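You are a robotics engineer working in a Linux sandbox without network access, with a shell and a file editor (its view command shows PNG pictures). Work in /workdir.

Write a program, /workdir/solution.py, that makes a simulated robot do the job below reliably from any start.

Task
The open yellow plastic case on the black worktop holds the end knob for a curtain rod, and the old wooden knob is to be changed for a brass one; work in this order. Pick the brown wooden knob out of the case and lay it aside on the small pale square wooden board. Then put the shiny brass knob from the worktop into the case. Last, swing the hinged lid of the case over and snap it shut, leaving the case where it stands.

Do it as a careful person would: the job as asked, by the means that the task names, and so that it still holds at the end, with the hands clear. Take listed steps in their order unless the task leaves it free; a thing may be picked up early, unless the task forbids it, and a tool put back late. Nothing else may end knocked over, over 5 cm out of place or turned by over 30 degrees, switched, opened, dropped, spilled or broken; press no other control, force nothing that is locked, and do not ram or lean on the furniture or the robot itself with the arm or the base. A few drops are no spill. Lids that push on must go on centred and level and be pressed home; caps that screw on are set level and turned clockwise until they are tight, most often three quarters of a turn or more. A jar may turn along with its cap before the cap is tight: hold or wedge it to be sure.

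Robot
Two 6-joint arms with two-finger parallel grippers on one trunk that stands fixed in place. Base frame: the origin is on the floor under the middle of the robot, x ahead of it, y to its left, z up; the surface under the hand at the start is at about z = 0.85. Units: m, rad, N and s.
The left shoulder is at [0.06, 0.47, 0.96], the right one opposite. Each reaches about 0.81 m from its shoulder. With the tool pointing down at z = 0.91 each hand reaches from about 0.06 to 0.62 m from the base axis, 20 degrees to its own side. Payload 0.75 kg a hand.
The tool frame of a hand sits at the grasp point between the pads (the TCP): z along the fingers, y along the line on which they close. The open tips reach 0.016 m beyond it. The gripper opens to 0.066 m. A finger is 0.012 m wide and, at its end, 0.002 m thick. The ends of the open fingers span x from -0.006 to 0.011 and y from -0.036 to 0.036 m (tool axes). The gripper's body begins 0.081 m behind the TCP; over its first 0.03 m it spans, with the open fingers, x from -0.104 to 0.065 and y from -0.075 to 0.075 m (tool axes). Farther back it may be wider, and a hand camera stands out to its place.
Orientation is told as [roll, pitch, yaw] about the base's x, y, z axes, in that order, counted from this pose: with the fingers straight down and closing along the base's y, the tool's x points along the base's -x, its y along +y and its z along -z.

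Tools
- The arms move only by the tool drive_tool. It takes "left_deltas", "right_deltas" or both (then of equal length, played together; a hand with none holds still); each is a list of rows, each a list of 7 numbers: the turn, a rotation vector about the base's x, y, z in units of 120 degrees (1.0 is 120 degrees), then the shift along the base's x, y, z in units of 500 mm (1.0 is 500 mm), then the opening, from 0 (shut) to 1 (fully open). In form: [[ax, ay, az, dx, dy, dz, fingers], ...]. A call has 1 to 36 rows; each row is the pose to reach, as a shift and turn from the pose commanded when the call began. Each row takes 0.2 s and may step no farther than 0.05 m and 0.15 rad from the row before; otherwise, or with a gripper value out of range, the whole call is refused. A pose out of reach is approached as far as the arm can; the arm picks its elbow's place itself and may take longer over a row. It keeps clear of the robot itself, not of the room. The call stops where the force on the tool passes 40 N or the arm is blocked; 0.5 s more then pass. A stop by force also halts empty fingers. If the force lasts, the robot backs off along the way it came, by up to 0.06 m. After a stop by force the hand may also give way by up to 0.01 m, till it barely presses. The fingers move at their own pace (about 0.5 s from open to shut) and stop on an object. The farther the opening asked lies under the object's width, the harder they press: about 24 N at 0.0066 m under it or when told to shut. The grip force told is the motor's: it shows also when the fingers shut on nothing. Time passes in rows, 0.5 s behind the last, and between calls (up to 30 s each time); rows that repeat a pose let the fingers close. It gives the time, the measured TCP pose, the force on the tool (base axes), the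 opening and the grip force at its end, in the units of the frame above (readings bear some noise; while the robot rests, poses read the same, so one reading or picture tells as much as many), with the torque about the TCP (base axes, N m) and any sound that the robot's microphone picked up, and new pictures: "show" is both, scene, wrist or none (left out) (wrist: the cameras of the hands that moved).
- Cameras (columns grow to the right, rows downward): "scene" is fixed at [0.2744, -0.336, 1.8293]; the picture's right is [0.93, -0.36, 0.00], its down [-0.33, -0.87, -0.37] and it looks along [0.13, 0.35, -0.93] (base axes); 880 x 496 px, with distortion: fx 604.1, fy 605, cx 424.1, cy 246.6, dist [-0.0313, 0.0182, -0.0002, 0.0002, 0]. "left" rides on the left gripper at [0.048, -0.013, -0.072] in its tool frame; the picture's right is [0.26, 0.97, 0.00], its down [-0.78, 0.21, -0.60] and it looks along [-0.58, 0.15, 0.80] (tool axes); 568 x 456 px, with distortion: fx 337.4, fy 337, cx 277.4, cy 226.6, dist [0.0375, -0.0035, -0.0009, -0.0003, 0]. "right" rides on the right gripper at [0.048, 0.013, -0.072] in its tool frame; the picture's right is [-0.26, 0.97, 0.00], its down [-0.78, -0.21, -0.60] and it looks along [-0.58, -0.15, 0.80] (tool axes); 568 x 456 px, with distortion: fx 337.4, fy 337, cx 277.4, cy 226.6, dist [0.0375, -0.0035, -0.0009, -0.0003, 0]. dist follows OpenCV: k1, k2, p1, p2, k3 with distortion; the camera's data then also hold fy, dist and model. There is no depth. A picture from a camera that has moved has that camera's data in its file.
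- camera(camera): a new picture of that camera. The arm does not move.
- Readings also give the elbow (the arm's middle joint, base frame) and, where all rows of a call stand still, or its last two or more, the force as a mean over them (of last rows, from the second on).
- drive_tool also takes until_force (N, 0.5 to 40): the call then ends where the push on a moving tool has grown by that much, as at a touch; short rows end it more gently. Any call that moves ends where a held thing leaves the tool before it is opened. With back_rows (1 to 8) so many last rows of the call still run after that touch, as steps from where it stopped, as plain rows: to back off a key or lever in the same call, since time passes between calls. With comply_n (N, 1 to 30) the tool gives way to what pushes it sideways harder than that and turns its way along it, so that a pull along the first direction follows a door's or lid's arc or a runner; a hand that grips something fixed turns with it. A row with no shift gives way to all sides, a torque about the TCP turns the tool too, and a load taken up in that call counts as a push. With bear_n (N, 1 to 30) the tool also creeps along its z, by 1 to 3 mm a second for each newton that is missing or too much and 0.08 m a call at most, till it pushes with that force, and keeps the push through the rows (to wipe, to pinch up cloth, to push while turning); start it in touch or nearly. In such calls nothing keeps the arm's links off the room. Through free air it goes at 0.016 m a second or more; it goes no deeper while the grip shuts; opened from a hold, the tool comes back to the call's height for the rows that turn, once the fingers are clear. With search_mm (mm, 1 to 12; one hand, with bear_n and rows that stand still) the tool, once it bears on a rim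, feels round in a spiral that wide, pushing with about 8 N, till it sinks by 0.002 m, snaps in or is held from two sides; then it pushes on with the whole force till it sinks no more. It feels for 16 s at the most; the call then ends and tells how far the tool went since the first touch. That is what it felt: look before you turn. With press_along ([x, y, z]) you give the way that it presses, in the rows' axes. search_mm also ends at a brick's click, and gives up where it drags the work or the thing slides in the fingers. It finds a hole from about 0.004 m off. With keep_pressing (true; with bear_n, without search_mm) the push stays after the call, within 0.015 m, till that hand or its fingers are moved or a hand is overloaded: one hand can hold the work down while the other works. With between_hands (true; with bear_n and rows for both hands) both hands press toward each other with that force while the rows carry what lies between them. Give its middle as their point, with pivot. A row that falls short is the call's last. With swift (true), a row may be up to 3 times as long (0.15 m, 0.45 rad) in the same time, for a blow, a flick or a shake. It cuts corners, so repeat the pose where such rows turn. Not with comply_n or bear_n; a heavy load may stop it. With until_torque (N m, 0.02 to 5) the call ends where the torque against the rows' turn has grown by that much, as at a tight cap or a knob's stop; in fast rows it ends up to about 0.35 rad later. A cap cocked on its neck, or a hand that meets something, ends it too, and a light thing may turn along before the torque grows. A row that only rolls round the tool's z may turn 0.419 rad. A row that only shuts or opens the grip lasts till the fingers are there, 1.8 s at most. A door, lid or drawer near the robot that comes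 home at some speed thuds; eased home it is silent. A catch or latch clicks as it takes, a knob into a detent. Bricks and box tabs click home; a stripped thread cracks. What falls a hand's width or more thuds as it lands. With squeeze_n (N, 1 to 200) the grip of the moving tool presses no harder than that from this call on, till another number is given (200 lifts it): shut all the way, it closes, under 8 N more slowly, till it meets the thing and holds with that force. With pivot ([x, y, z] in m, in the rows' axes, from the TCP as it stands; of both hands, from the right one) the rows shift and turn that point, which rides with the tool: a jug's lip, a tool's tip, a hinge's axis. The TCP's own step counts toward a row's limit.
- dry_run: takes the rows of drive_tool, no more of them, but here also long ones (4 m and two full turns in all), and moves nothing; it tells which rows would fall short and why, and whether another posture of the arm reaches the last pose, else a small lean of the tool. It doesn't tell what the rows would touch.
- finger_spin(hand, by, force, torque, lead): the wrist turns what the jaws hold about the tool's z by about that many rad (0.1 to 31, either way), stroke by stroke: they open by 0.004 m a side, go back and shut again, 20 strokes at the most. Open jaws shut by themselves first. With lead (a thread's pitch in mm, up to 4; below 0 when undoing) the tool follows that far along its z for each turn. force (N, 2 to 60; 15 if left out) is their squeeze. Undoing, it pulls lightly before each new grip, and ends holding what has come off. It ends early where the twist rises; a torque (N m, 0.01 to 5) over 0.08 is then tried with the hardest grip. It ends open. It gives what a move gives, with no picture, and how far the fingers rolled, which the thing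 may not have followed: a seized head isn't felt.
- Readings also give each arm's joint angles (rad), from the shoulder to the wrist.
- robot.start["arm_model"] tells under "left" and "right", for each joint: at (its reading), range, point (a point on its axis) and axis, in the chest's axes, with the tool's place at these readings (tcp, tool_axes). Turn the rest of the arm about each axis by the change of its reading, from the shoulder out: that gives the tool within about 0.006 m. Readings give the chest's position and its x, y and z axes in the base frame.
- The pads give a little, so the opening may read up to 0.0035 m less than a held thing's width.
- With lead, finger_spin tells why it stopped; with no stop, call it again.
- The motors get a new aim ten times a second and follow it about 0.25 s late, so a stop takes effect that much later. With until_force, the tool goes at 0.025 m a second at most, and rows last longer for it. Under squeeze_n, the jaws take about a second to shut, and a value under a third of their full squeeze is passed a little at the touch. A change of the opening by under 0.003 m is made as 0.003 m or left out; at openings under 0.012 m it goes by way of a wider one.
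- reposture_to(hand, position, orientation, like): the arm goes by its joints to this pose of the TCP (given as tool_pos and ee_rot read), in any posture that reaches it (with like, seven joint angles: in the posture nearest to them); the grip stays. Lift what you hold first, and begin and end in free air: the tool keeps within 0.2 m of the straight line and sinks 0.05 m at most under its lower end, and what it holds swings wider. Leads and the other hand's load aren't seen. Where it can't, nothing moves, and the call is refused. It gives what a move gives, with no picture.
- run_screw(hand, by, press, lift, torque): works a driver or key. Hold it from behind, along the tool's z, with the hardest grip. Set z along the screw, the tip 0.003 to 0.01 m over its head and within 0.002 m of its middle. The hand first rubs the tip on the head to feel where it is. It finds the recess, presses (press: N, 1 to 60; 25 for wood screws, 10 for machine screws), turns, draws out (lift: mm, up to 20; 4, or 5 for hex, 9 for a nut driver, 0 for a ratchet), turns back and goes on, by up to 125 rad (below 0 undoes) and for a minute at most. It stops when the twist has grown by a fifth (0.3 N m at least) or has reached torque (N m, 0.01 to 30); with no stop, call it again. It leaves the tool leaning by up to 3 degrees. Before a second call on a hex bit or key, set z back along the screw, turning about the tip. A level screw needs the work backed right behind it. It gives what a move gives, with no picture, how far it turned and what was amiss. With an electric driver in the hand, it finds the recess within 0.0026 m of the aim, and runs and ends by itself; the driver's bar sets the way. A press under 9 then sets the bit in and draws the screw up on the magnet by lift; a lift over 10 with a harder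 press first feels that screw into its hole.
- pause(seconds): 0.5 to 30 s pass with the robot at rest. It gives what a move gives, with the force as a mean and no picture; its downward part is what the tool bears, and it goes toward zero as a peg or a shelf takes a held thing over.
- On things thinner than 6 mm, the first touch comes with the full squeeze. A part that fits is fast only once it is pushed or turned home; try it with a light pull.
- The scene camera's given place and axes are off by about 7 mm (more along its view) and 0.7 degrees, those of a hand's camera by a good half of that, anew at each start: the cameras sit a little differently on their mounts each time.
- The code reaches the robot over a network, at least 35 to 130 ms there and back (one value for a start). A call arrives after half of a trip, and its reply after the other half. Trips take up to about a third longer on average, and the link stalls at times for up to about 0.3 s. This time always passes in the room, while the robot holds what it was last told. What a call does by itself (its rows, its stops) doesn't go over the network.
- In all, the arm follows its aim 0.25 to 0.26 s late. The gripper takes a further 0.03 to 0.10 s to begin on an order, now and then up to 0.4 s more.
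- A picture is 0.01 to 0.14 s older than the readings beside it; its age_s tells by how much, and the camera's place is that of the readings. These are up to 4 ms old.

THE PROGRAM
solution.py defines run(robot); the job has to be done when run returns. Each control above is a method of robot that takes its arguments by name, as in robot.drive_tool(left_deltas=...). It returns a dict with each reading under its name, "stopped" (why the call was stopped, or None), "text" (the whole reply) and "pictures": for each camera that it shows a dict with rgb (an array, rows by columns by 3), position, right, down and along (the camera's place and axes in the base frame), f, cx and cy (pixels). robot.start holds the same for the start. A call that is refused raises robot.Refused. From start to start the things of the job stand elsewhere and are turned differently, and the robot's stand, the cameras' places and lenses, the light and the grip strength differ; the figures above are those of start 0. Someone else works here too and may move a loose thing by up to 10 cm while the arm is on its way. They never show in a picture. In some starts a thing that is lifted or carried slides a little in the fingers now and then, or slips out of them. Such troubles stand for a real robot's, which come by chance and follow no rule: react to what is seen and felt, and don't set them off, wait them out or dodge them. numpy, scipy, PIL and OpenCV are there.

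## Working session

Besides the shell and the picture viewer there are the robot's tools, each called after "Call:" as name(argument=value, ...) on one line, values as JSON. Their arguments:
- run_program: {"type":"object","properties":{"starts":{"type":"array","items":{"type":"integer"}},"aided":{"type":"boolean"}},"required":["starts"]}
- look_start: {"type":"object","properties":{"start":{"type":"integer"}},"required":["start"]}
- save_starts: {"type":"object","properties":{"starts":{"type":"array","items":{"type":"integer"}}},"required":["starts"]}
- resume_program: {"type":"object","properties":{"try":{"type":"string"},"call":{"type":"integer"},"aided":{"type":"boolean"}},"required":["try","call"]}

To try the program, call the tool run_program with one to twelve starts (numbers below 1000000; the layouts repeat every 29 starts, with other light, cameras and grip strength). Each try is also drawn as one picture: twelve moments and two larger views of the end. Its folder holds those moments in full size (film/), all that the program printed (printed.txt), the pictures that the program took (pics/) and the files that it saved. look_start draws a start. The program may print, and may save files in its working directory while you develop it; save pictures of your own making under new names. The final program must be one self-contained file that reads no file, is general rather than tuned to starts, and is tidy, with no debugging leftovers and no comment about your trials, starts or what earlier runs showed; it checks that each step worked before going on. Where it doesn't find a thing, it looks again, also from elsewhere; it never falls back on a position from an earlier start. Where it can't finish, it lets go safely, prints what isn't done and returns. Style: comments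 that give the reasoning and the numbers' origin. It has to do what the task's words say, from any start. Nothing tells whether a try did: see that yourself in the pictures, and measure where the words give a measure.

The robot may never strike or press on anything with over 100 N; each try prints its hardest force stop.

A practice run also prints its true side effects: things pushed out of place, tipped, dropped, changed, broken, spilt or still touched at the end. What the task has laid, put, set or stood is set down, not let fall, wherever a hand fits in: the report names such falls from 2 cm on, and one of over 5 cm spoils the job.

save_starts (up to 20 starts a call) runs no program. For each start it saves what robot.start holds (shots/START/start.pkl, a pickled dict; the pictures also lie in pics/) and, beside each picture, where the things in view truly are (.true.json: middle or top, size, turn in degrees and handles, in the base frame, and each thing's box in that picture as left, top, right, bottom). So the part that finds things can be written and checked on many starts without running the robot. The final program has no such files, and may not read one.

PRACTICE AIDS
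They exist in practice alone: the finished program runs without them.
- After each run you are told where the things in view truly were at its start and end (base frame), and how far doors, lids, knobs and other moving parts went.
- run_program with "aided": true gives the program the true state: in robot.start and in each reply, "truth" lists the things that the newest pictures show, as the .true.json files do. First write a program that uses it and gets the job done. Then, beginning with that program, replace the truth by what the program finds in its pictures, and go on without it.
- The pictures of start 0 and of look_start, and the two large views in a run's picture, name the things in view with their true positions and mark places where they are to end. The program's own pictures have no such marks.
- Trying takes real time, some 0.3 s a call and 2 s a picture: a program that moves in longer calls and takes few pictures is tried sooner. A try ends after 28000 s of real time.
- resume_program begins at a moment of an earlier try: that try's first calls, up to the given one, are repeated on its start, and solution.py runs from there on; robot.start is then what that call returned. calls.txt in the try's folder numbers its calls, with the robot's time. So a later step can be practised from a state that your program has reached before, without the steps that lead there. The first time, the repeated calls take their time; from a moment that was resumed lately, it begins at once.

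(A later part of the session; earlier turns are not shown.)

Call:
run_program(starts=[0], aided=true)

```text
start 0: the program ran to its end; ended at 58 s after 37 calls; force stops 0; side effects: none; picture: runs/003_start0/film.png
truly, at the start (base frame, m): cabinet knob middle [0.5, -0.05, 0.868], turned -90.0 degrees; ash test square middle [0.42, -0.259, 0.856], turned 134.0 degrees; cabinet knob middle [0.42, 0.196, 0.864], turned -32.0 degrees; lunch box middle [0.5, -0.05, 0.871], turned 0.0 degrees; lunch box lid middle [0.5, 0.062, 0.96], turned to 105.0 degrees (shut 0.0, open 105.0); timber moisture meter switch middle [0.546, 0.195, 0.885], turned to -0.0 degrees (shut 0.0, open 50.0); rail with started screws first screw middle [0.505, -0.43, 0.905], slid to 0.0 (shut 0.0, open 0.022); driver pack release button middle [0.529, 0.298, 0.887], slid to -0.0 (shut 0.0, open 0.004); timber moisture meter middle [0.576, 0.195, 0.863], turned 0.0 degrees
truly, at the end (base frame, m): cabinet knob middle [0.567, -0.064, 0.868], turned -95.0 degrees; ash test square middle [0.42, -0.259, 0.856], turned 134.0 degrees; cabinet knob middle [0.42, 0.196, 0.864], turned -32.0 degrees; lunch box middle [0.5, -0.05, 0.872], turned 0.0 degrees; lunch box lid middle [0.5, 0.062, 0.96], turned to 105.0 degrees (shut 0.0, open 105.0); rail with started screws first screw middle [0.505, -0.43, 0.905], slid to 0.0 (shut 0.0, open 0.022); timber moisture meter switch middle [0.546, 0.195, 0.885], turned to -0.0 degrees (shut 0.0, open 50.0); rail with started screws second screw middle [0.505, -0.49, 0.905], slid to 0.0 (shut 0.0, open 0.022); driver pack release button middle [0.529, 0.298, 0.887], slid to -0.0 (shut 0.0, open 0.004); timber moisture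 meter middle [0.576, 0.195, 0.863], turned 0.0 degrees; rail with started screws middle [0.505, -0.49, 0.87], turned -90.0 degrees; cordless tool battery pack middle [0.539, 0.354, 0.887], turned -90.0 degrees; worktop second top drawer middle [0.44, -0.207, 0.713], slid to 0.0 (shut 0.0, open 0.367); jig stop block middle [0.73, -0.15, 0.864], turned 0.0 degrees; plywood backing board middle [0.6, -0.51, 0.859], turned -90.0 degrees; worktop first top drawer middle [0.44, 0.291, 0.713], slid to 0.0 (shut 0.0, open 0.367)
truly, parts that move: lunch box lid turns from 0 (shut) to 105 (open) degrees: 105 at the start, 105 to 105 on the way, 105 at the end; timber moisture meter switch turns from 0 (shut) to 50 (open) degrees: -0 at the start, -0 to -0 on the way, -0 at the end; rail with started screws first screw slides from 0 (shut) to 22 (open) mm: 0 at the start, 0 to 0 on the way, 0 at the end; driver pack release button slides from 0 (shut) to 4 (open) mm: -0 at the start, -0 to -0 on the way, -0 at the end; rail with started screws second screw slides from 0 (shut) to 22 (open) mm: 0 at the start, 0 to 0 on the way, 0 at the end; rail with started screws third screw slides from 0 (shut) to 22 (open) mm: 0 at the start, 0 to 0 on the way, 0 at the end; laser distance meter measure button slides from 0 (shut) to 5 (open) mm: -0 at the start, -0 to -0 on the way, -0 at the end; worktop second top drawer slides from 0 (shut) to 367 (open) mm: 0 at the start, 0 to 0 on the way, 0 at the end
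.045, 0.757, 0.171] None
L-10_45_0.08 left t 26.6 err [-0.0027  0.0032 -0.0036] [ 0.1  0.8 -0.7] F [8.2, -10.8, -5.0] w 0.0659 0.1 q [0.96, 0.01, 0.0, 2.285, -1.168, 0.557, 1.717] None
L-10_45_0.04 left t 27.6 err [-0.0043  0.0048  0.0051] [-0.6  0.1 -0.7] F [-7.9, 6.9, 4.0] w 0.0659 0.1 q [0.897, 0.11, 0.0, 2.251, -1.326, 0.49, 1.847] None
L-10_45_0.13 left t 29.0 err [ 0.0006  0.0019 -0.0014] [-0.1  0.4 -0.5] F [8.3, -10.5, -3.7] w 0.0659 0.0 q [1.049, -0.14, 0.0, 2.307, -1.011, 0.681, 1.59] None
Lup left t 30.5 err [-0.0026  0.0046  0.0019] [-0.7  0.3 -0.2] F [-6.8, 6.8, -6.4] w 0.0659 0.0 q [0.942, -0.204, 0.0, 1.862, -0.195, 1.19, 0.637] None
Lend left t 32.3 err [-0.0028  0.0096  0.0031] [-0.3  0.1 -0.6] F [-3.6, 12.7, 0.9] w 0.0659 0.1 q [1.29, 0.248, 0.0, 1.772, -0.792, 0.934, 1.532] None
Lup left t 34.2 err [-0.002   0.0032 -0.0024] [ 0.2  1.3 -0.2] F [0.5, -2.6, -8.1] w 0.0659 0.1 q [0.899, -0.241, 0.0, 1.808, -0.171, 1.295, 0.567] None
Lside left t 37.0 err [-0.0036  0.004   0.004 ] [ 0.   0.9 -1.1] F [-6.4, 3.3, -0.5] w 0.0659 0.1 q [0.674, -0.126, 0.0, 1.941, 0.815, 0.801, -1.162] None
Lside right t 37.0 err [-0.0022 -0.0032  0.0001] [ 0.2 -0.1 -0.1] F [-10.5, -12.5, -5.2] w 0.0659 0.0 q [0.817, 0.264, 0.0, 1.421, 0.002, 1.452, 0.817] None
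G0_1 right t 38.3 err [-0.0022 -0.003   0.0002] [ 0.2 -0.1 -0.1] F [-9.4, -11.2, -4.5] w 0.0659 0.1 q [0.817, 0.265, 0.0, 1.419, 0.002, 1.454, 0.817] None
G45_1 right t 40.9 err [-0.0031 -0.0027  0.0005] [ 0.5  0.6 -0.1] F [-6.9, -7.4, -0.8] w 0.0659 0.2 q [0.812, 0.267, 0.0, 1.415, 0.014, 1.461, 0.026] None
G90_1 right t 43.5 err [-0.0027 -0.0026  0.001 ] [ 0.   1.3 -0.5] F [-3.1, -3.9, 0.3] w 0.0659 0.1 q [0.81, 0.278, 0.0, 1.398, 0.017, 1.482, -0.754] None
G90_0 right t 45.4 err [-0.0029 -0.0022  0.0004] [-0.   1.6  0.1] F [-3.1, -4.3, -0.2] w 0.0 18.5 q [0.81, 0.281, 0.0, 1.395, 0.019, 1.485, -0.764] None
G0_0 right t 49.4 err [-0.0004 -0.0014 -0.0026] [-0.3  0.1 -0.2] F [5.5, 5.8, 4.1] w 0.0 18.9 q [0.817, 0.281, 0.0, 1.405, -0.002, 1.463, 0.82] None
G-60_1 right t 52.8 err [-0.0015 -0.0027 -0.0031] [-1.2 -0.1  0. ] F [2.8, 1.6, 1.8] w 0.0659 0.1 q [0.822, 0.281, 0.0, 1.407, -0.014, 1.466, 1.869] None
flat right t 57.0 err [-0.0018  0.0048 -0.0099] [ 0.2  3.7 -1.5] F [10.8, 7.7, 0.9] w 0.0659 0.1 q [0.541, -0.25, 0.0, 2.267, -2.981, 0.222, 3.028] None
shut right t 58.5 err [-0.0021  0.0037 -0.0095] [-71.1 -36.5  14.9] F [9.8, 4.8, -3.6] w 0.0 16.0 q [0.546, -0.253, 0.0, 2.269, -2.909, 0.22, 3.072] None
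```

```bash
cd /workdir/runs/003_start0; ls . pics film; cut -c1-400 printed.txt | head -60; python3 - <<'E'
import pickle
for tag,o,c in pickle.load(open('log.pkl','rb')):
    print(tag,o.get('time'),[(t['centre']) for t in (o.get('truth') or []) if t['name']=='cabinet knob'])
E
```

```text
.:
calls.txt
film
film.png
log.pkl
pics
printed.txt
solution.py

film:
00_0s.png
01_3s.png
02_8s.png
03_14s.png
04_20s.png
05_27s.png
06_38s.png
07_44s.png
08_49s.png
09_57s.png
10_58s.png
11_58s.png

pics:
000_left.json
000_left.png
000_right.json
000_right.png
000_scene.json
000_scene.png
001_left.json
001_left.png
001_right.json
001_right.png
001_scene.json
001_scene.png
003_right.json
003_right.png
004_right.json
004_right.png
005_right.json
005_right.png
007_right.json
007_right.png
008_right.json
008_right.png
009_right.json
009_right.png
010_right.json
010_right.png
013_right.json
013_right.png
015_right.json
015_right.png
017_left.json
017_left.png
018_left.json
018_left.png
019_left.json
019_left.png
020_left.json
020_left.png
022_left.json
022_left.png
023_left.json
023_left.png
025_left.json
025_left.png
031_left.json
031_left.png
033_left.json
033_left.png
036_left.json
036_left.png
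038_left.json
038_left.png
041_left.json
041_left.png
043_left.json
043_left.png
044_scene.json
044_scene.png
045_right.json
045_right.png
045_scene.json
045_scene.png
[{'name': 'cabinet knob', 'centre': [0.5, -0.05, 0.868], 'size': [0.03, 0.029, 0.028], 'yaw': -90.0, 'tilt': 0, 'foot_top_z': [0.854, 0.882]}, {'name': 'ash test square', 'centre': [0.42, -0.259, 0.856], 'size': [0.13, 0.13, 0.012], 'yaw': 134.0, 'tilt': 0, 'foot_top_z': [0.85, 0.862]}, {'name': 'cabinet knob', 'centre': [0.42, 0.196, 0.864], 'size': [0.03, 0.029, 0.028], 'yaw': -32.0, 'tilt': 0, 
away left t 2.6 err [0.0018 0.0021 0.005 ] [-0.7  0.3 -0.1] F [9.2, -4.4, 6.8] w 0.0659 0.0 q [0.326, -0.487, 0.0, 1.815, 0.014, 1.813, 0.328] None
away right t 2.6 err [0.0021 0.0012 0.0037] [ 0.4  0.2 -0.2] F [9.5, 5.0, 6.4] w 0.0659 0.0 q [0.347, -0.483, 0.0, 1.819, 0.009, 1.806, 0.353] None
time: 2.6
left_tool_pos: [0.2518, 0.4021, 1.125]
left_ee_rot: [-0.012, 0.005, -0.002]
left_force: [9.2, -4.4, 6.8]
left_wrist_torque: [-0.04, -0.31, 0.03]
left_width: 0.0659
left_gripper_force: 0.0
left_joint angles: [0.326, -0.487, 0.0, 1.815, 0.014, 1.813, 0.328]
left_elbow: [-0.0231, 0.4979, 1.253]
right_tool_pos: [0.2521, -0.3988, 1.1237]
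right_ee_rot: [0.007, 0.004, -0.003]
right_force: [9.5, 5.0, 6.4]
right_wrist_torque: [-0.01, -0.33, -0.08]
right_width: 0.0659
right_gripper_force: 0.0
right_joint angles: [0.347, -0.483, 0.0, 1.819, 0.009, 1.806, 0.353]
right_elbow: [-0.0221, -0.499, 1.2528]
left joints allow a turn about the tool's z of: [3.316, -2.618]
right joints allow a turn about the tool's z of: [2.618, -3.316]
chest position: [0.0002, 0.0001, 0.9598]
chest axes: [[1.0, 0.0, 0.0], [0.0, 1.0, 0.0], [0.0, 0.0, 1.0]]
{'stopped': None, 'text': 'right hand would fall short: row 1 (row 1: the arm is stretched; short by 0.247 m and 0.0 rad; no clear posture reaches the last pose from here)', 'right hand would fall short': 'row 1 (row 1: the arm is stretched; short by 0.247 m and 0.0 rad; no clear posture reaches the last pose from here)', 'truth': [{'name': 'cabinet knob', 'centre': [0.5, -0.05, 0.868], 'size': [0
R40_0_0.2 right t 5.2 err [-0.0024 -0.001   0.0011] [ 0.5  0.5 -0.4] F [-19.0, -17.2, -11.8] w 0.0659 0.1 q [0.754, 0.541, 0.0, 0.737, 0.012, 1.864, 0.066] None
R40_20_0.16 right t 6.6 err [ 0.0008 -0.0011 -0.0182] [-0.9  2.1  0.1] F [18.2, 16.6, 4.4] w 0.0659 0.1 q [0.77, 0.483, 0.0, 1.098, -0.01, 1.25, 0.073] None
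R40_35_0.12 right t 7.9 err [ 0.0005 -0.0031 -0.0158] [-1.   1.7  0.5] F [14.1, 12.7, -0.3] w 0.0659 0.1 q [0.778, 0.311, 0.0, 1.62, -0.054, 0.639, 0.105] None
R20_30_0.12 right t 9.3 err [-0.0017 -0.0041 -0.0023] [0.3 0.4 0.5] F [-9.3, -14.5, -4.3] w 0.0659 0.0 q [0.892, 0.391, 0.0, 1.407, -0.318, 0.909, 0.677] None
R60_30_0.12 right t 11.2 err [-0.0042 -0.0018 -0.0119] [-0.2  1.9  0.5] F [-6.9, -3.7, -5.8] w 0.0659 0.1 q [0.658, 0.384, 0.0, 1.447, 0.276, 0.867, -0.524] None
R40_30_0.07 right t 12.6 err [-0.0032 -0.0049 -0.003 ] [0.1 0.9 0.4] F [-11.1, -12.2, 0.4] w 0.0659 0.0 q [0.771, 0.459, 0.0, 1.447, -0.033, 0.724, 0.089] None
R40_30_0.045 right t 13.6 err [-0.0044 -0.0041 -0.0026] [0.1 0.9 0.5] F [-12.4, -11.1, 1.3] w 0.0659 0.1 q [0.771, 0.525, 0.0, 1.41, -0.035, 0.695, 0.089] None
up right t 14.9 err [ 0.0016 -0.0004 -0.0141] [-0.4  1.5  0.4] F [13.4, 11.7, -0.1] w 0.0659 0.1 q [0.778, 0.302, 0.0, 1.489, -0.035, 0.853, 0.091] None
Rlow right t 16.7 err [0.0008 0.001  0.005 ] [0.4 0.2 0.5] F [1.8, 1.2, 4.9] w 0.0659 0.2 q [0.318, 0.234, 0.0, 1.95, 1.044, 0.712, -1.655] None
up right t 18.4 err [-0.0022 -0.0031 -0.0114] [0.2 2.2 0.4] F [0.1, -0.4, -8.9] w 0.0659 0.0 q [0.454, 0.0, 0.0, 1.871, 0.244, 0.918, -0.536] None
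Rboard right t 20.2 err [-0.0001 -0.0016 -0.0033] [0.2 0.9 0.1] F [8.7, 3.0, -0.8] w 0.0659 0.0 q [0.545, -0.024, 0.0, 1.892, -0.026, 1.115, 0.202] None
L-30_0_0.2 left t 22.4 err [-0.0039  0.005   0.0022] [-0.8  0.6  0.8] F [-14.3, 11.2, -8.9] w 0.0659 0.0 q [0.639, 0.311, 0.0, 1.131, 0.017, 1.7, 0.131] None
L-30_20_0.14 left t 23.7 err [-0.0008  0.0031 -0.0048] [ 0.2  1.8 -0.4] F [12.5, -8.7, 1.2] w 0.0659 0.0 q [0.677, -0.028, 0.0, 1.871, -0.038, 0.981, 0.164] None
L-30_20_0.06 left t 24.9 err [-0.0049  0.0013  0.0096] [-0.9  0.4 -0.7] F [0.3, -1.0, 6.2] w 0.0659 0.1 q [0.675, 0.106, 0.0, 1.93, -0.045, 0.757, 0.171] None
L-10_45_0.08 left t 26.6 err [-0.0027  0.0032 -0.0036] [ 0.1  0.8 -0.7] F [8.2, -10.8, -5.0] w 0.0659 0.1 q [0.96, 0.01, 0.0, 2.285, -1.168, 0.557, 1.717] None
L-10_45_0.04 left t 27.6 err [-0.0043  0.0048  0.0051] [-0.6  0.1 -0.7] F [-7.9, 6.9, 4.0] w 0.0659 0.1 q [0.897, 0.11, 0.0, 2.251, -1.326, 0.49, 1.847] None
L-10_45_0.13 left t 29.0 err [ 0.0006  0.0019 -0.0014] [-0.1  0.4 -0.5] F [8.3, -10.5, -3.7] w 0.0659 0.0 q [1.049, -0.14, 0.0, 2.307, -1.011, 0.681, 1.59] None
Lup left t 30.5 err [-0.0026  0.0046  0.0019] [-0.7  0.3 -0.2] F [-6.8, 6.8, -6.4] w 0.0659 0.0 q [0.942, -0.204, 0.0, 1.862, -0.195, 1.19, 0.637] None
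Lend left t 32.3 err [-0.0028  0.0096  0.0031] [-0.3  0.1 -0.6] F [-3.6, 12.7, 0.9] w 0.0659 0.1 q [1.29, 0.248, 0.0, 1.772, -0.792, 0.934, 1.532] None
Lup left t 34.2 err [-0.002   0.0032 -0.0024] [ 0.2  1.3 -0.2] F [0.5, -2.6, -8.1] w 0.0659 0.1 q [0.899, -0.241, 0.0, 1.808, -0.171, 1.295, 0.567] None
Lside left t 37.0 err [-0.0036  0.004   0.004 ] [ 0.   0.9 -1.1] F [-6.4, 3.3, -0.5] w 0.0659 0.1 q [0.674, -0.126, 0.0, 1.941, 0.815, 0.801, -1.162] None
Lside right t 37.0 err [-0.0022 -0.0032  0.0001] [ 0.2 -0.1 -0.1] F [-10.5, -12.5, -5.2] w 0.0659 0.0 q [0.817, 0.264, 0.0, 1.421, 0.002, 1.452, 0.817] None
G0_1 right t 38.3 err [-0.0022 -0.003   0.0002] [ 0.2 -0.1 -0.1] F [-9.4, -11.2, -4.5] w 0.0659 0.1 q [0.817, 0.265, 0.0, 1.419, 0.002, 1.454, 0.817] None
G45_1 right t 40.9 err [-0.0031 -0.0027  0.0005] [ 0.5  0.6 -0.1] F [-6.9, -7.4, -0.8] w 0.0659 0.2 q [0.812, 0.267, 0.0, 1.415, 0.014, 1.461, 0.026] None
G90_1 right t 43.5 err [-0.0027 -0.0026  0.001 ] [ 0.   1.3 -0.5] F [-3.1, -3.9, 0.3] w 0.0659 0.1 q [0.81, 0.278, 0.0, 1.398, 0.017, 1.482, -0.754] None
G90_0 right t 45.4 err [-0.0029 -0.0022  0.0004] [-0.   1.6  0.1] F [-3.1, -4.3, -0.2] w 0.0 18.5 q [0.81, 0.281, 0.0, 1.395, 0.019, 1.485, -0.764] None
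G0_0 right t 49.4 err [-0.0004 -0.0014 -0.0026] [-0.3  0.1 -0.2] F [5.5, 5.8, 4.1] w 0.0 18.9 q [0.817, 0.281, 0.0, 1.405, -0.002, 1.463, 0.82] None
G-60_1 right t 52.8 err [-0.0015 -0.0027 -0.0031] [-1.2 -0.1  0. ] F [2.8, 1.6, 1.8] w 0.0659 0.1 q [0.822, 0.281, 0.0, 1.407, -0.014, 1.466, 1.869] None
flat right t 57.0 err [-0.0018  0.0048 -0.0099] [ 0.2  3.7 -1.5] F [10.8, 7.7, 0.9] w 0.0659 0.1 q [0.541, -0.25, 0.0, 2.267, -2.981, 0.222, 3.028] None
shut right t 58.5 err [-0.0021  0.0037 -0.0095] [-71.1 -36.5  14.9] F [9.8, 4.8, -3.6] w 0.0 16.0 q [0.546, -0.253, 0.0, 2.269, -2.909, 0.22, 3.072] None
start 0.0 [[0.5, -0.05, 0.868], [0.42, 0.196, 0.864]]
away 2.6 [[0.5, -0.05, 0.868], [0.42, 0.196, 0.864]]
R40_0_0.2 5.2 [[0.5, -0.05, 0.868], [0.42, 0.196, 0.864]]
R40_20_0.16 6.6 [[0.5, -0.05, 0.868], [0.42, 0.196, 0.864]]
R40_35_0.12 7.9 [[0.5, -0.05, 0.868], [0.42, 0.196, 0.864]]
R20_30_0.12 9.3 [[0.5, -0.05, 0.868], [0.42, 0.196, 0.864]]
R60_30_0.12 11.2 [[0.5, -0.05, 0.868], [0.42, 0.196, 0.864]]
R40_30_0.07 12.6 [[0.551, -0.061, 0.868], [0.42, 0.196, 0.864]]
R40_30_0.045 13.6 [[0.567, -0.064, 0.868], [0.42, 0.196, 0.864]]
up 14.9 [[0.567, -0.064, 0.868], [0.42, 0.196, 0.864]]
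Rlow 16.7 [[0.567, -0.064, 0.868], [0.42, 0.196, 0.864]]
up 18.4 [[0.567, -0.064, 0.868], [0.42, 0.196, 0.864]]
Rboard 20.2 [[0.567, -0.064, 0.868], [0.42, 0.196, 0.864]]
L-30_0_0.2 22.4 [[0.567, -0.064, 0.868], [0.42, 0.196, 0.864]]
L-30_20_0.14 23.7 [[0.567, -0.064, 0.868], [0.42, 0.196, 0.864]]
L-30_20_0.06 24.9 [[0.567, -0.064, 0.868], [0.42, 0.196, 0.864]]
L-10_45_0.08 26.6 [[0.567, -0.064, 0.868], [0.42, 0.196, 0.864]]
L-10_45_0.04 27.6 [[0.567, -0.064, 0.868], [0.42, 0.196, 0.864]]
L-10_45_0.13 29.0 [[0.567, -0.064, 0.868], [0.42, 0.196, 0.864]]
Lup 30.5 [[0.567, -0.064, 0.868], [0.42, 0.196, 0.864]]
Lend 32.3 [[0.567, -0.064, 0.868], [0.42, 0.196, 0.864]]
Lup 34.2 [[0.567, -0.064, 0.868], [0.42, 0.196, 0.864]]
Lside 37.0 [[0.567, -0.064, 0.868], [0.42, 0.196, 0.864]]
G0_1 38.3 [[0.567, -0.064, 0.868], [0.42, 0.196, 0.864]]
G0_1 None [[0.567, -0.064, 0.868], [0.42, 0.196, 0.864]]
G45_1 40.9 [[0.567, -0.064, 0.868], [0.42, 0.196, 0.864]]
G45_1 None [[0.567, -0.064, 0.868], [0.42, 0.196, 0.864]]
G90_1 43.5 [[0.567, -0.064, 0.868], [0.42, 0.196, 0.864]]
G90_1 None [[0.567, -0.064, 0.868], [0.42, 0.196, 0.864]]
G90_0 45.4 [[0.567, -0.064, 0.868], [0.42, 0.196, 0.864]]
G90_0 None [[0.567, -0.064, 0.868], [0.42, 0.196, 0.864]]
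G0_0 49.4 [[0.567, -0.064, 0.868], [0.42, 0.196, 0.864]]
G0_0 None [[0.567, -0.064, 0.868], [0.42, 0.196, 0.864]]
G-60_1 52.8 [[0.567, -0.064, 0.868], [0.42, 0.196, 0.864]]
G-60_1 None [[0.567, -0.064, 0.868], [0.42, 0.196, 0.864]]
flat 57.0 [[0.567, -0.064, 0.868], [0.42, 0.196, 0.864]]
shut 58.5 [[0.567, -0.064, 0.868], [0.42, 0.196, 0.864]]
```

View /workdir/runs/003_start0/film.png

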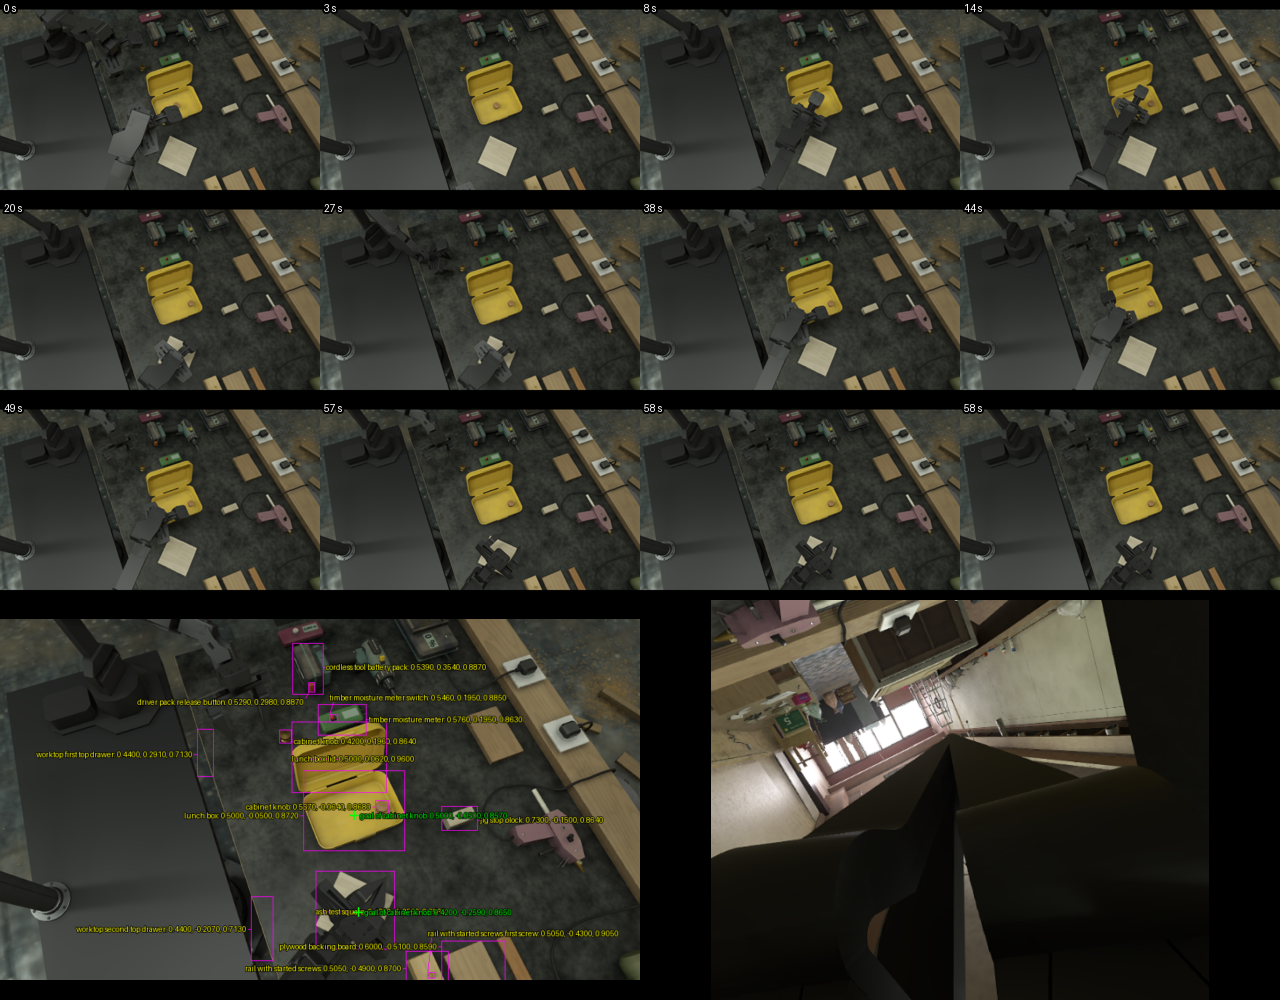

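```bash
cd /workdir; cat > dev/mlog.py <<'E'
import pickle,sys,numpy as np,cv2
log=pickle.load(open(sys.argv[1]+'/log.pkl','rb')); cam=sys.argv[2]; a,b=int(sys.argv[3]),int(sys.argv[4]); gam=float(sys.argv[5]) if len(sys.argv)>5 else 1
ims=[]
for i,(tag,o,c) in enumerate(log):
    if cam in o.get('pictures',{}):
        im=(255*(o['pictures'][cam]['rgb'][:,:,::-1]/255.)**gam).astype(np.uint8).copy(); cv2.putText(im,f'{i} {tag}',(5,20),0,0.6,(0,255,255),2); ims.append(im)
ims=ims[a:b]; n=2 if cam=='scene' else 3
while len(ims)%n: ims.append(ims[0]*0)
cv2.imwrite('/tmp/m_%s.jpg'%cam,np.vstack([np.hstack(ims[i:i+n]) for i in range(0,len(ims),n)]))
E
python3 dev/mlog.py runs/003_start0 right 2 11; python3 dev/mlog.py runs/003_start0 left 3 15 0.7
```

```text
(no output)
```

View /tmp/m_right.jpg

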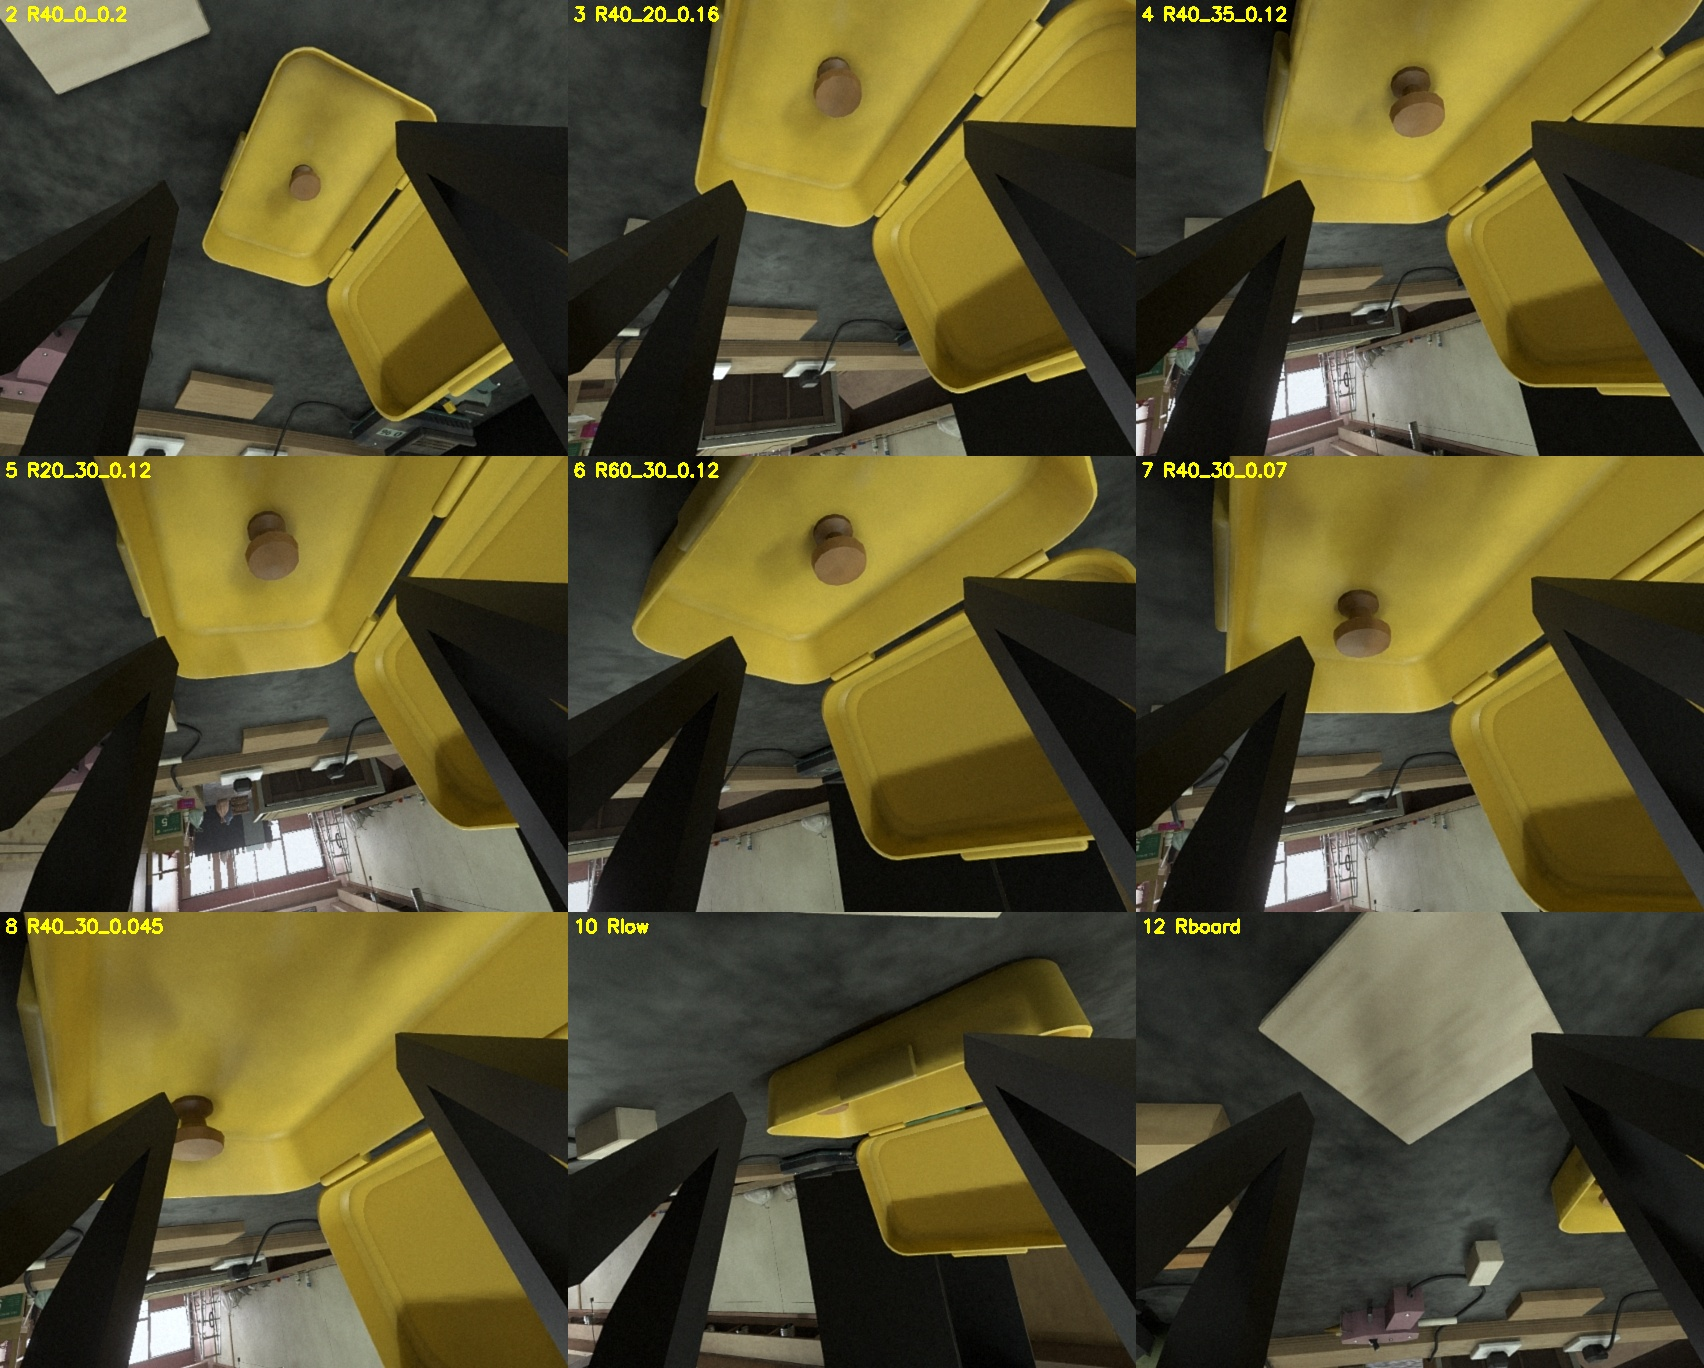

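View /tmp/m_left.jpg

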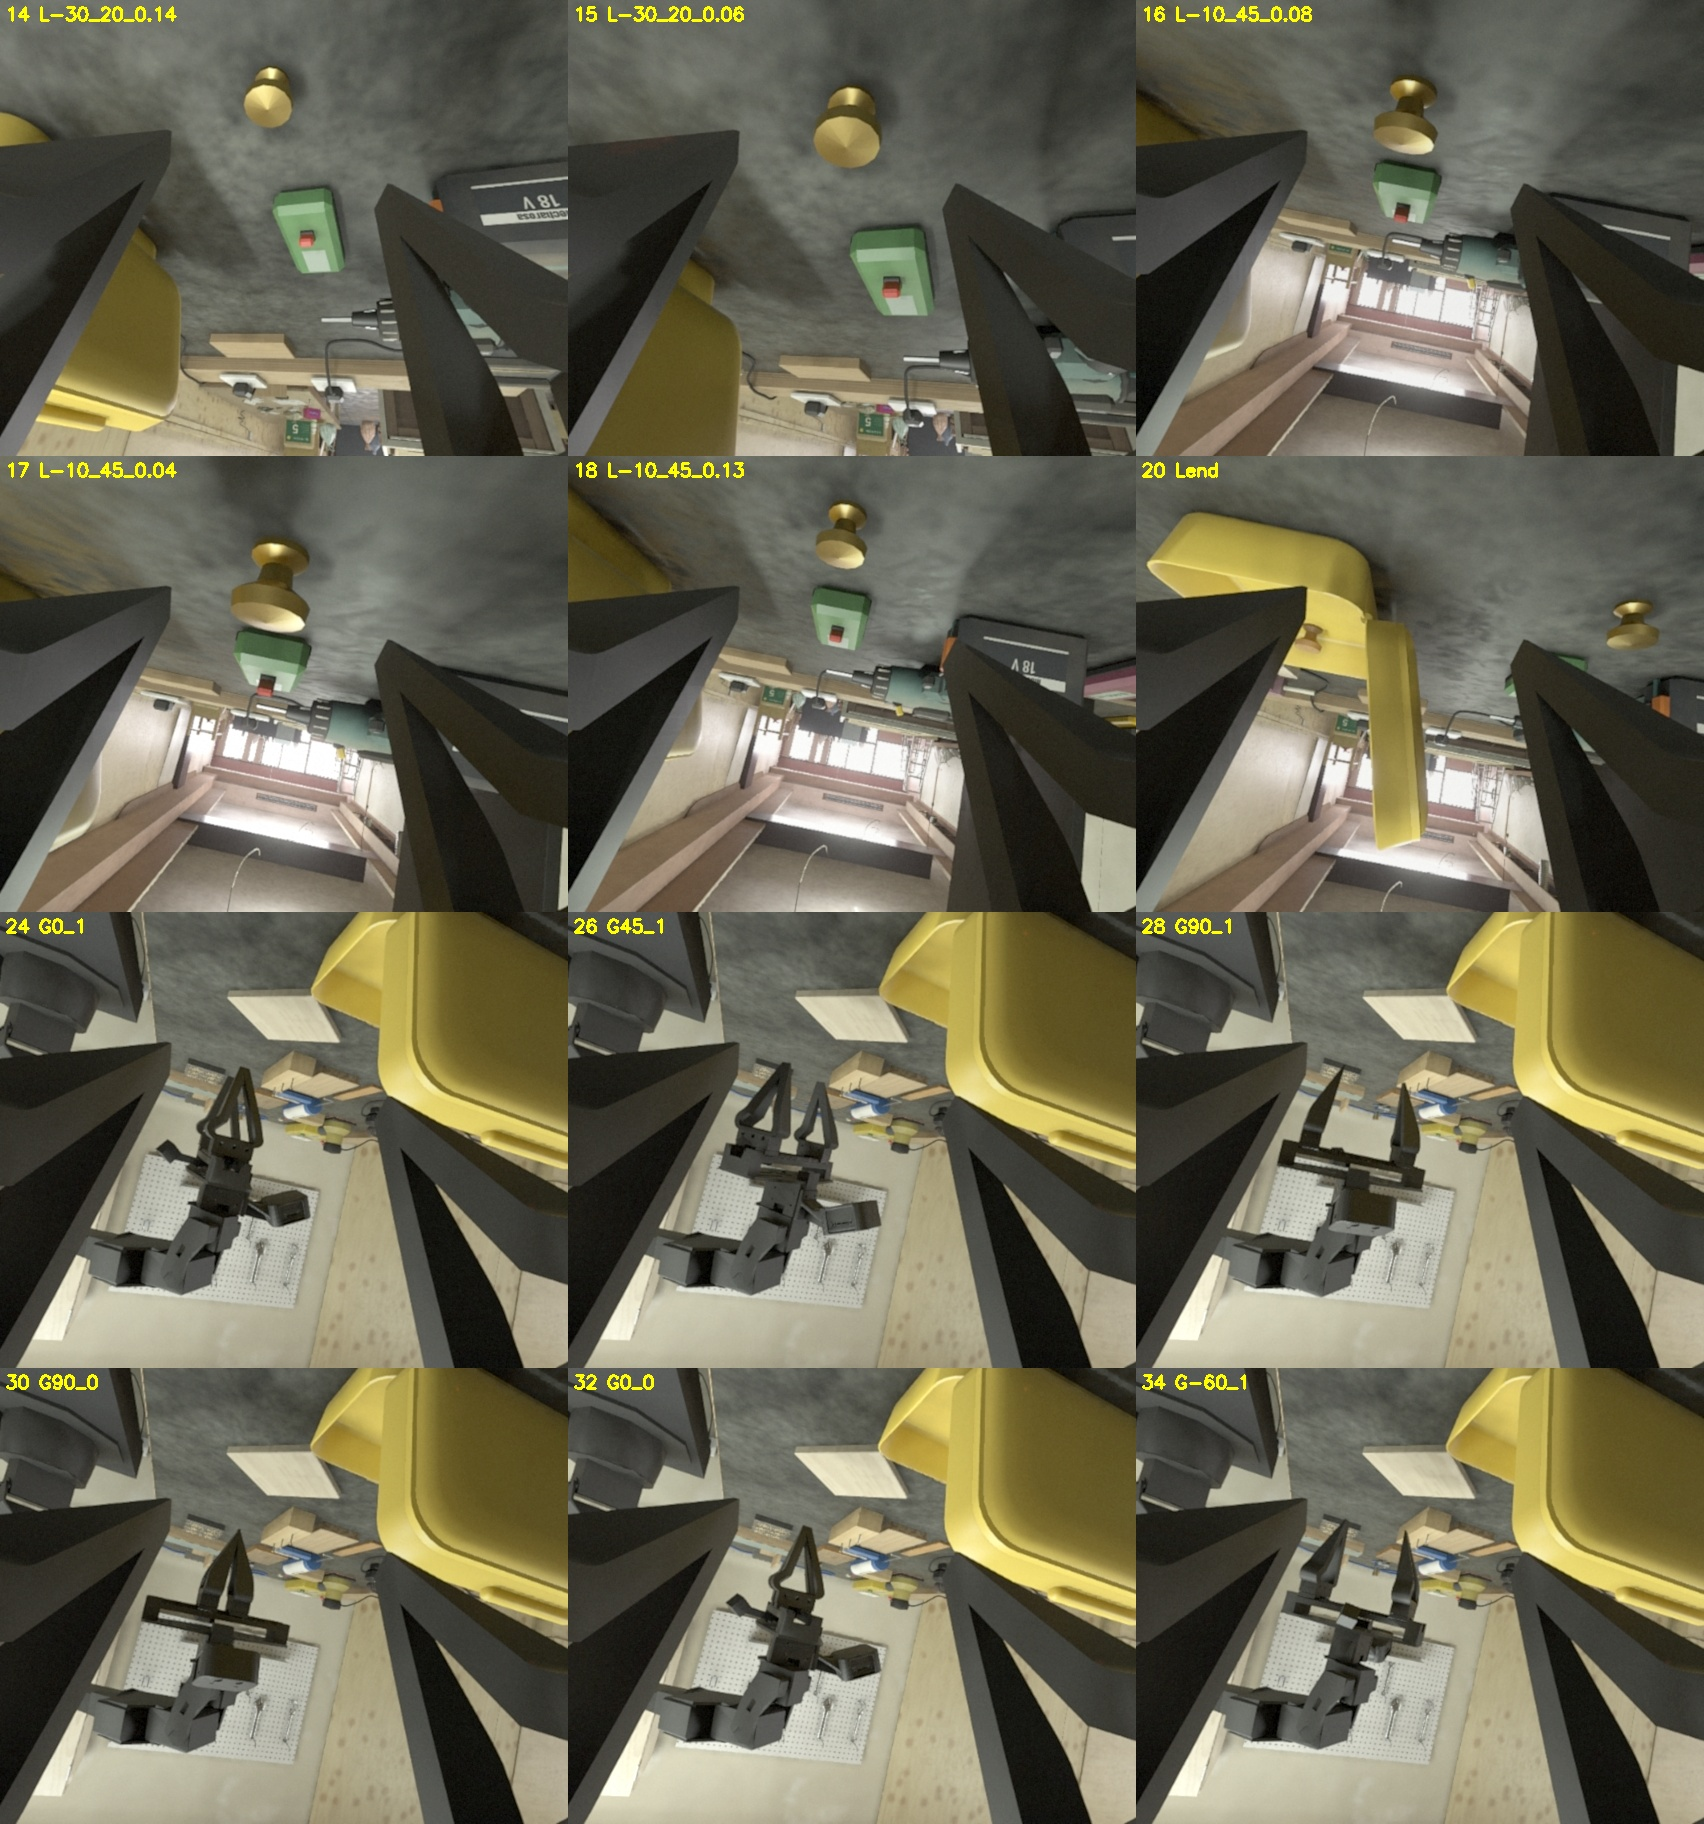

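```bash
cd /workdir; python3 - <<'E'
import pickle,cv2,numpy as np
log=pickle.load(open('runs/003_start0/log.pkl','rb'))
def crop(i,c,x0,y0,x1,y1,k,g=1):
    im=log[i][1]['pictures'][c]['rgb'][y0:y1,x0:x1,::-1]
    im=(255*(im/255.)**g).astype(np.uint8)
    return cv2.resize(im,None,fx=k,fy=k,interpolation=cv2.INTER_CUBIC)
a=np.hstack([crop(17,'left',215,70,335,190,4),crop(15,'left',220,70,340,190,4),crop(7,'right',165,110,285,230,4)])
b=np.hstack([crop(24,'left',140,140,320,400,4,.6),crop(28,'left',130,140,310,400,4,.6)])
cv2.imwrite('/tmp/z.jpg',np.vstack([a,b]))
E
```

```text
(no output)
```

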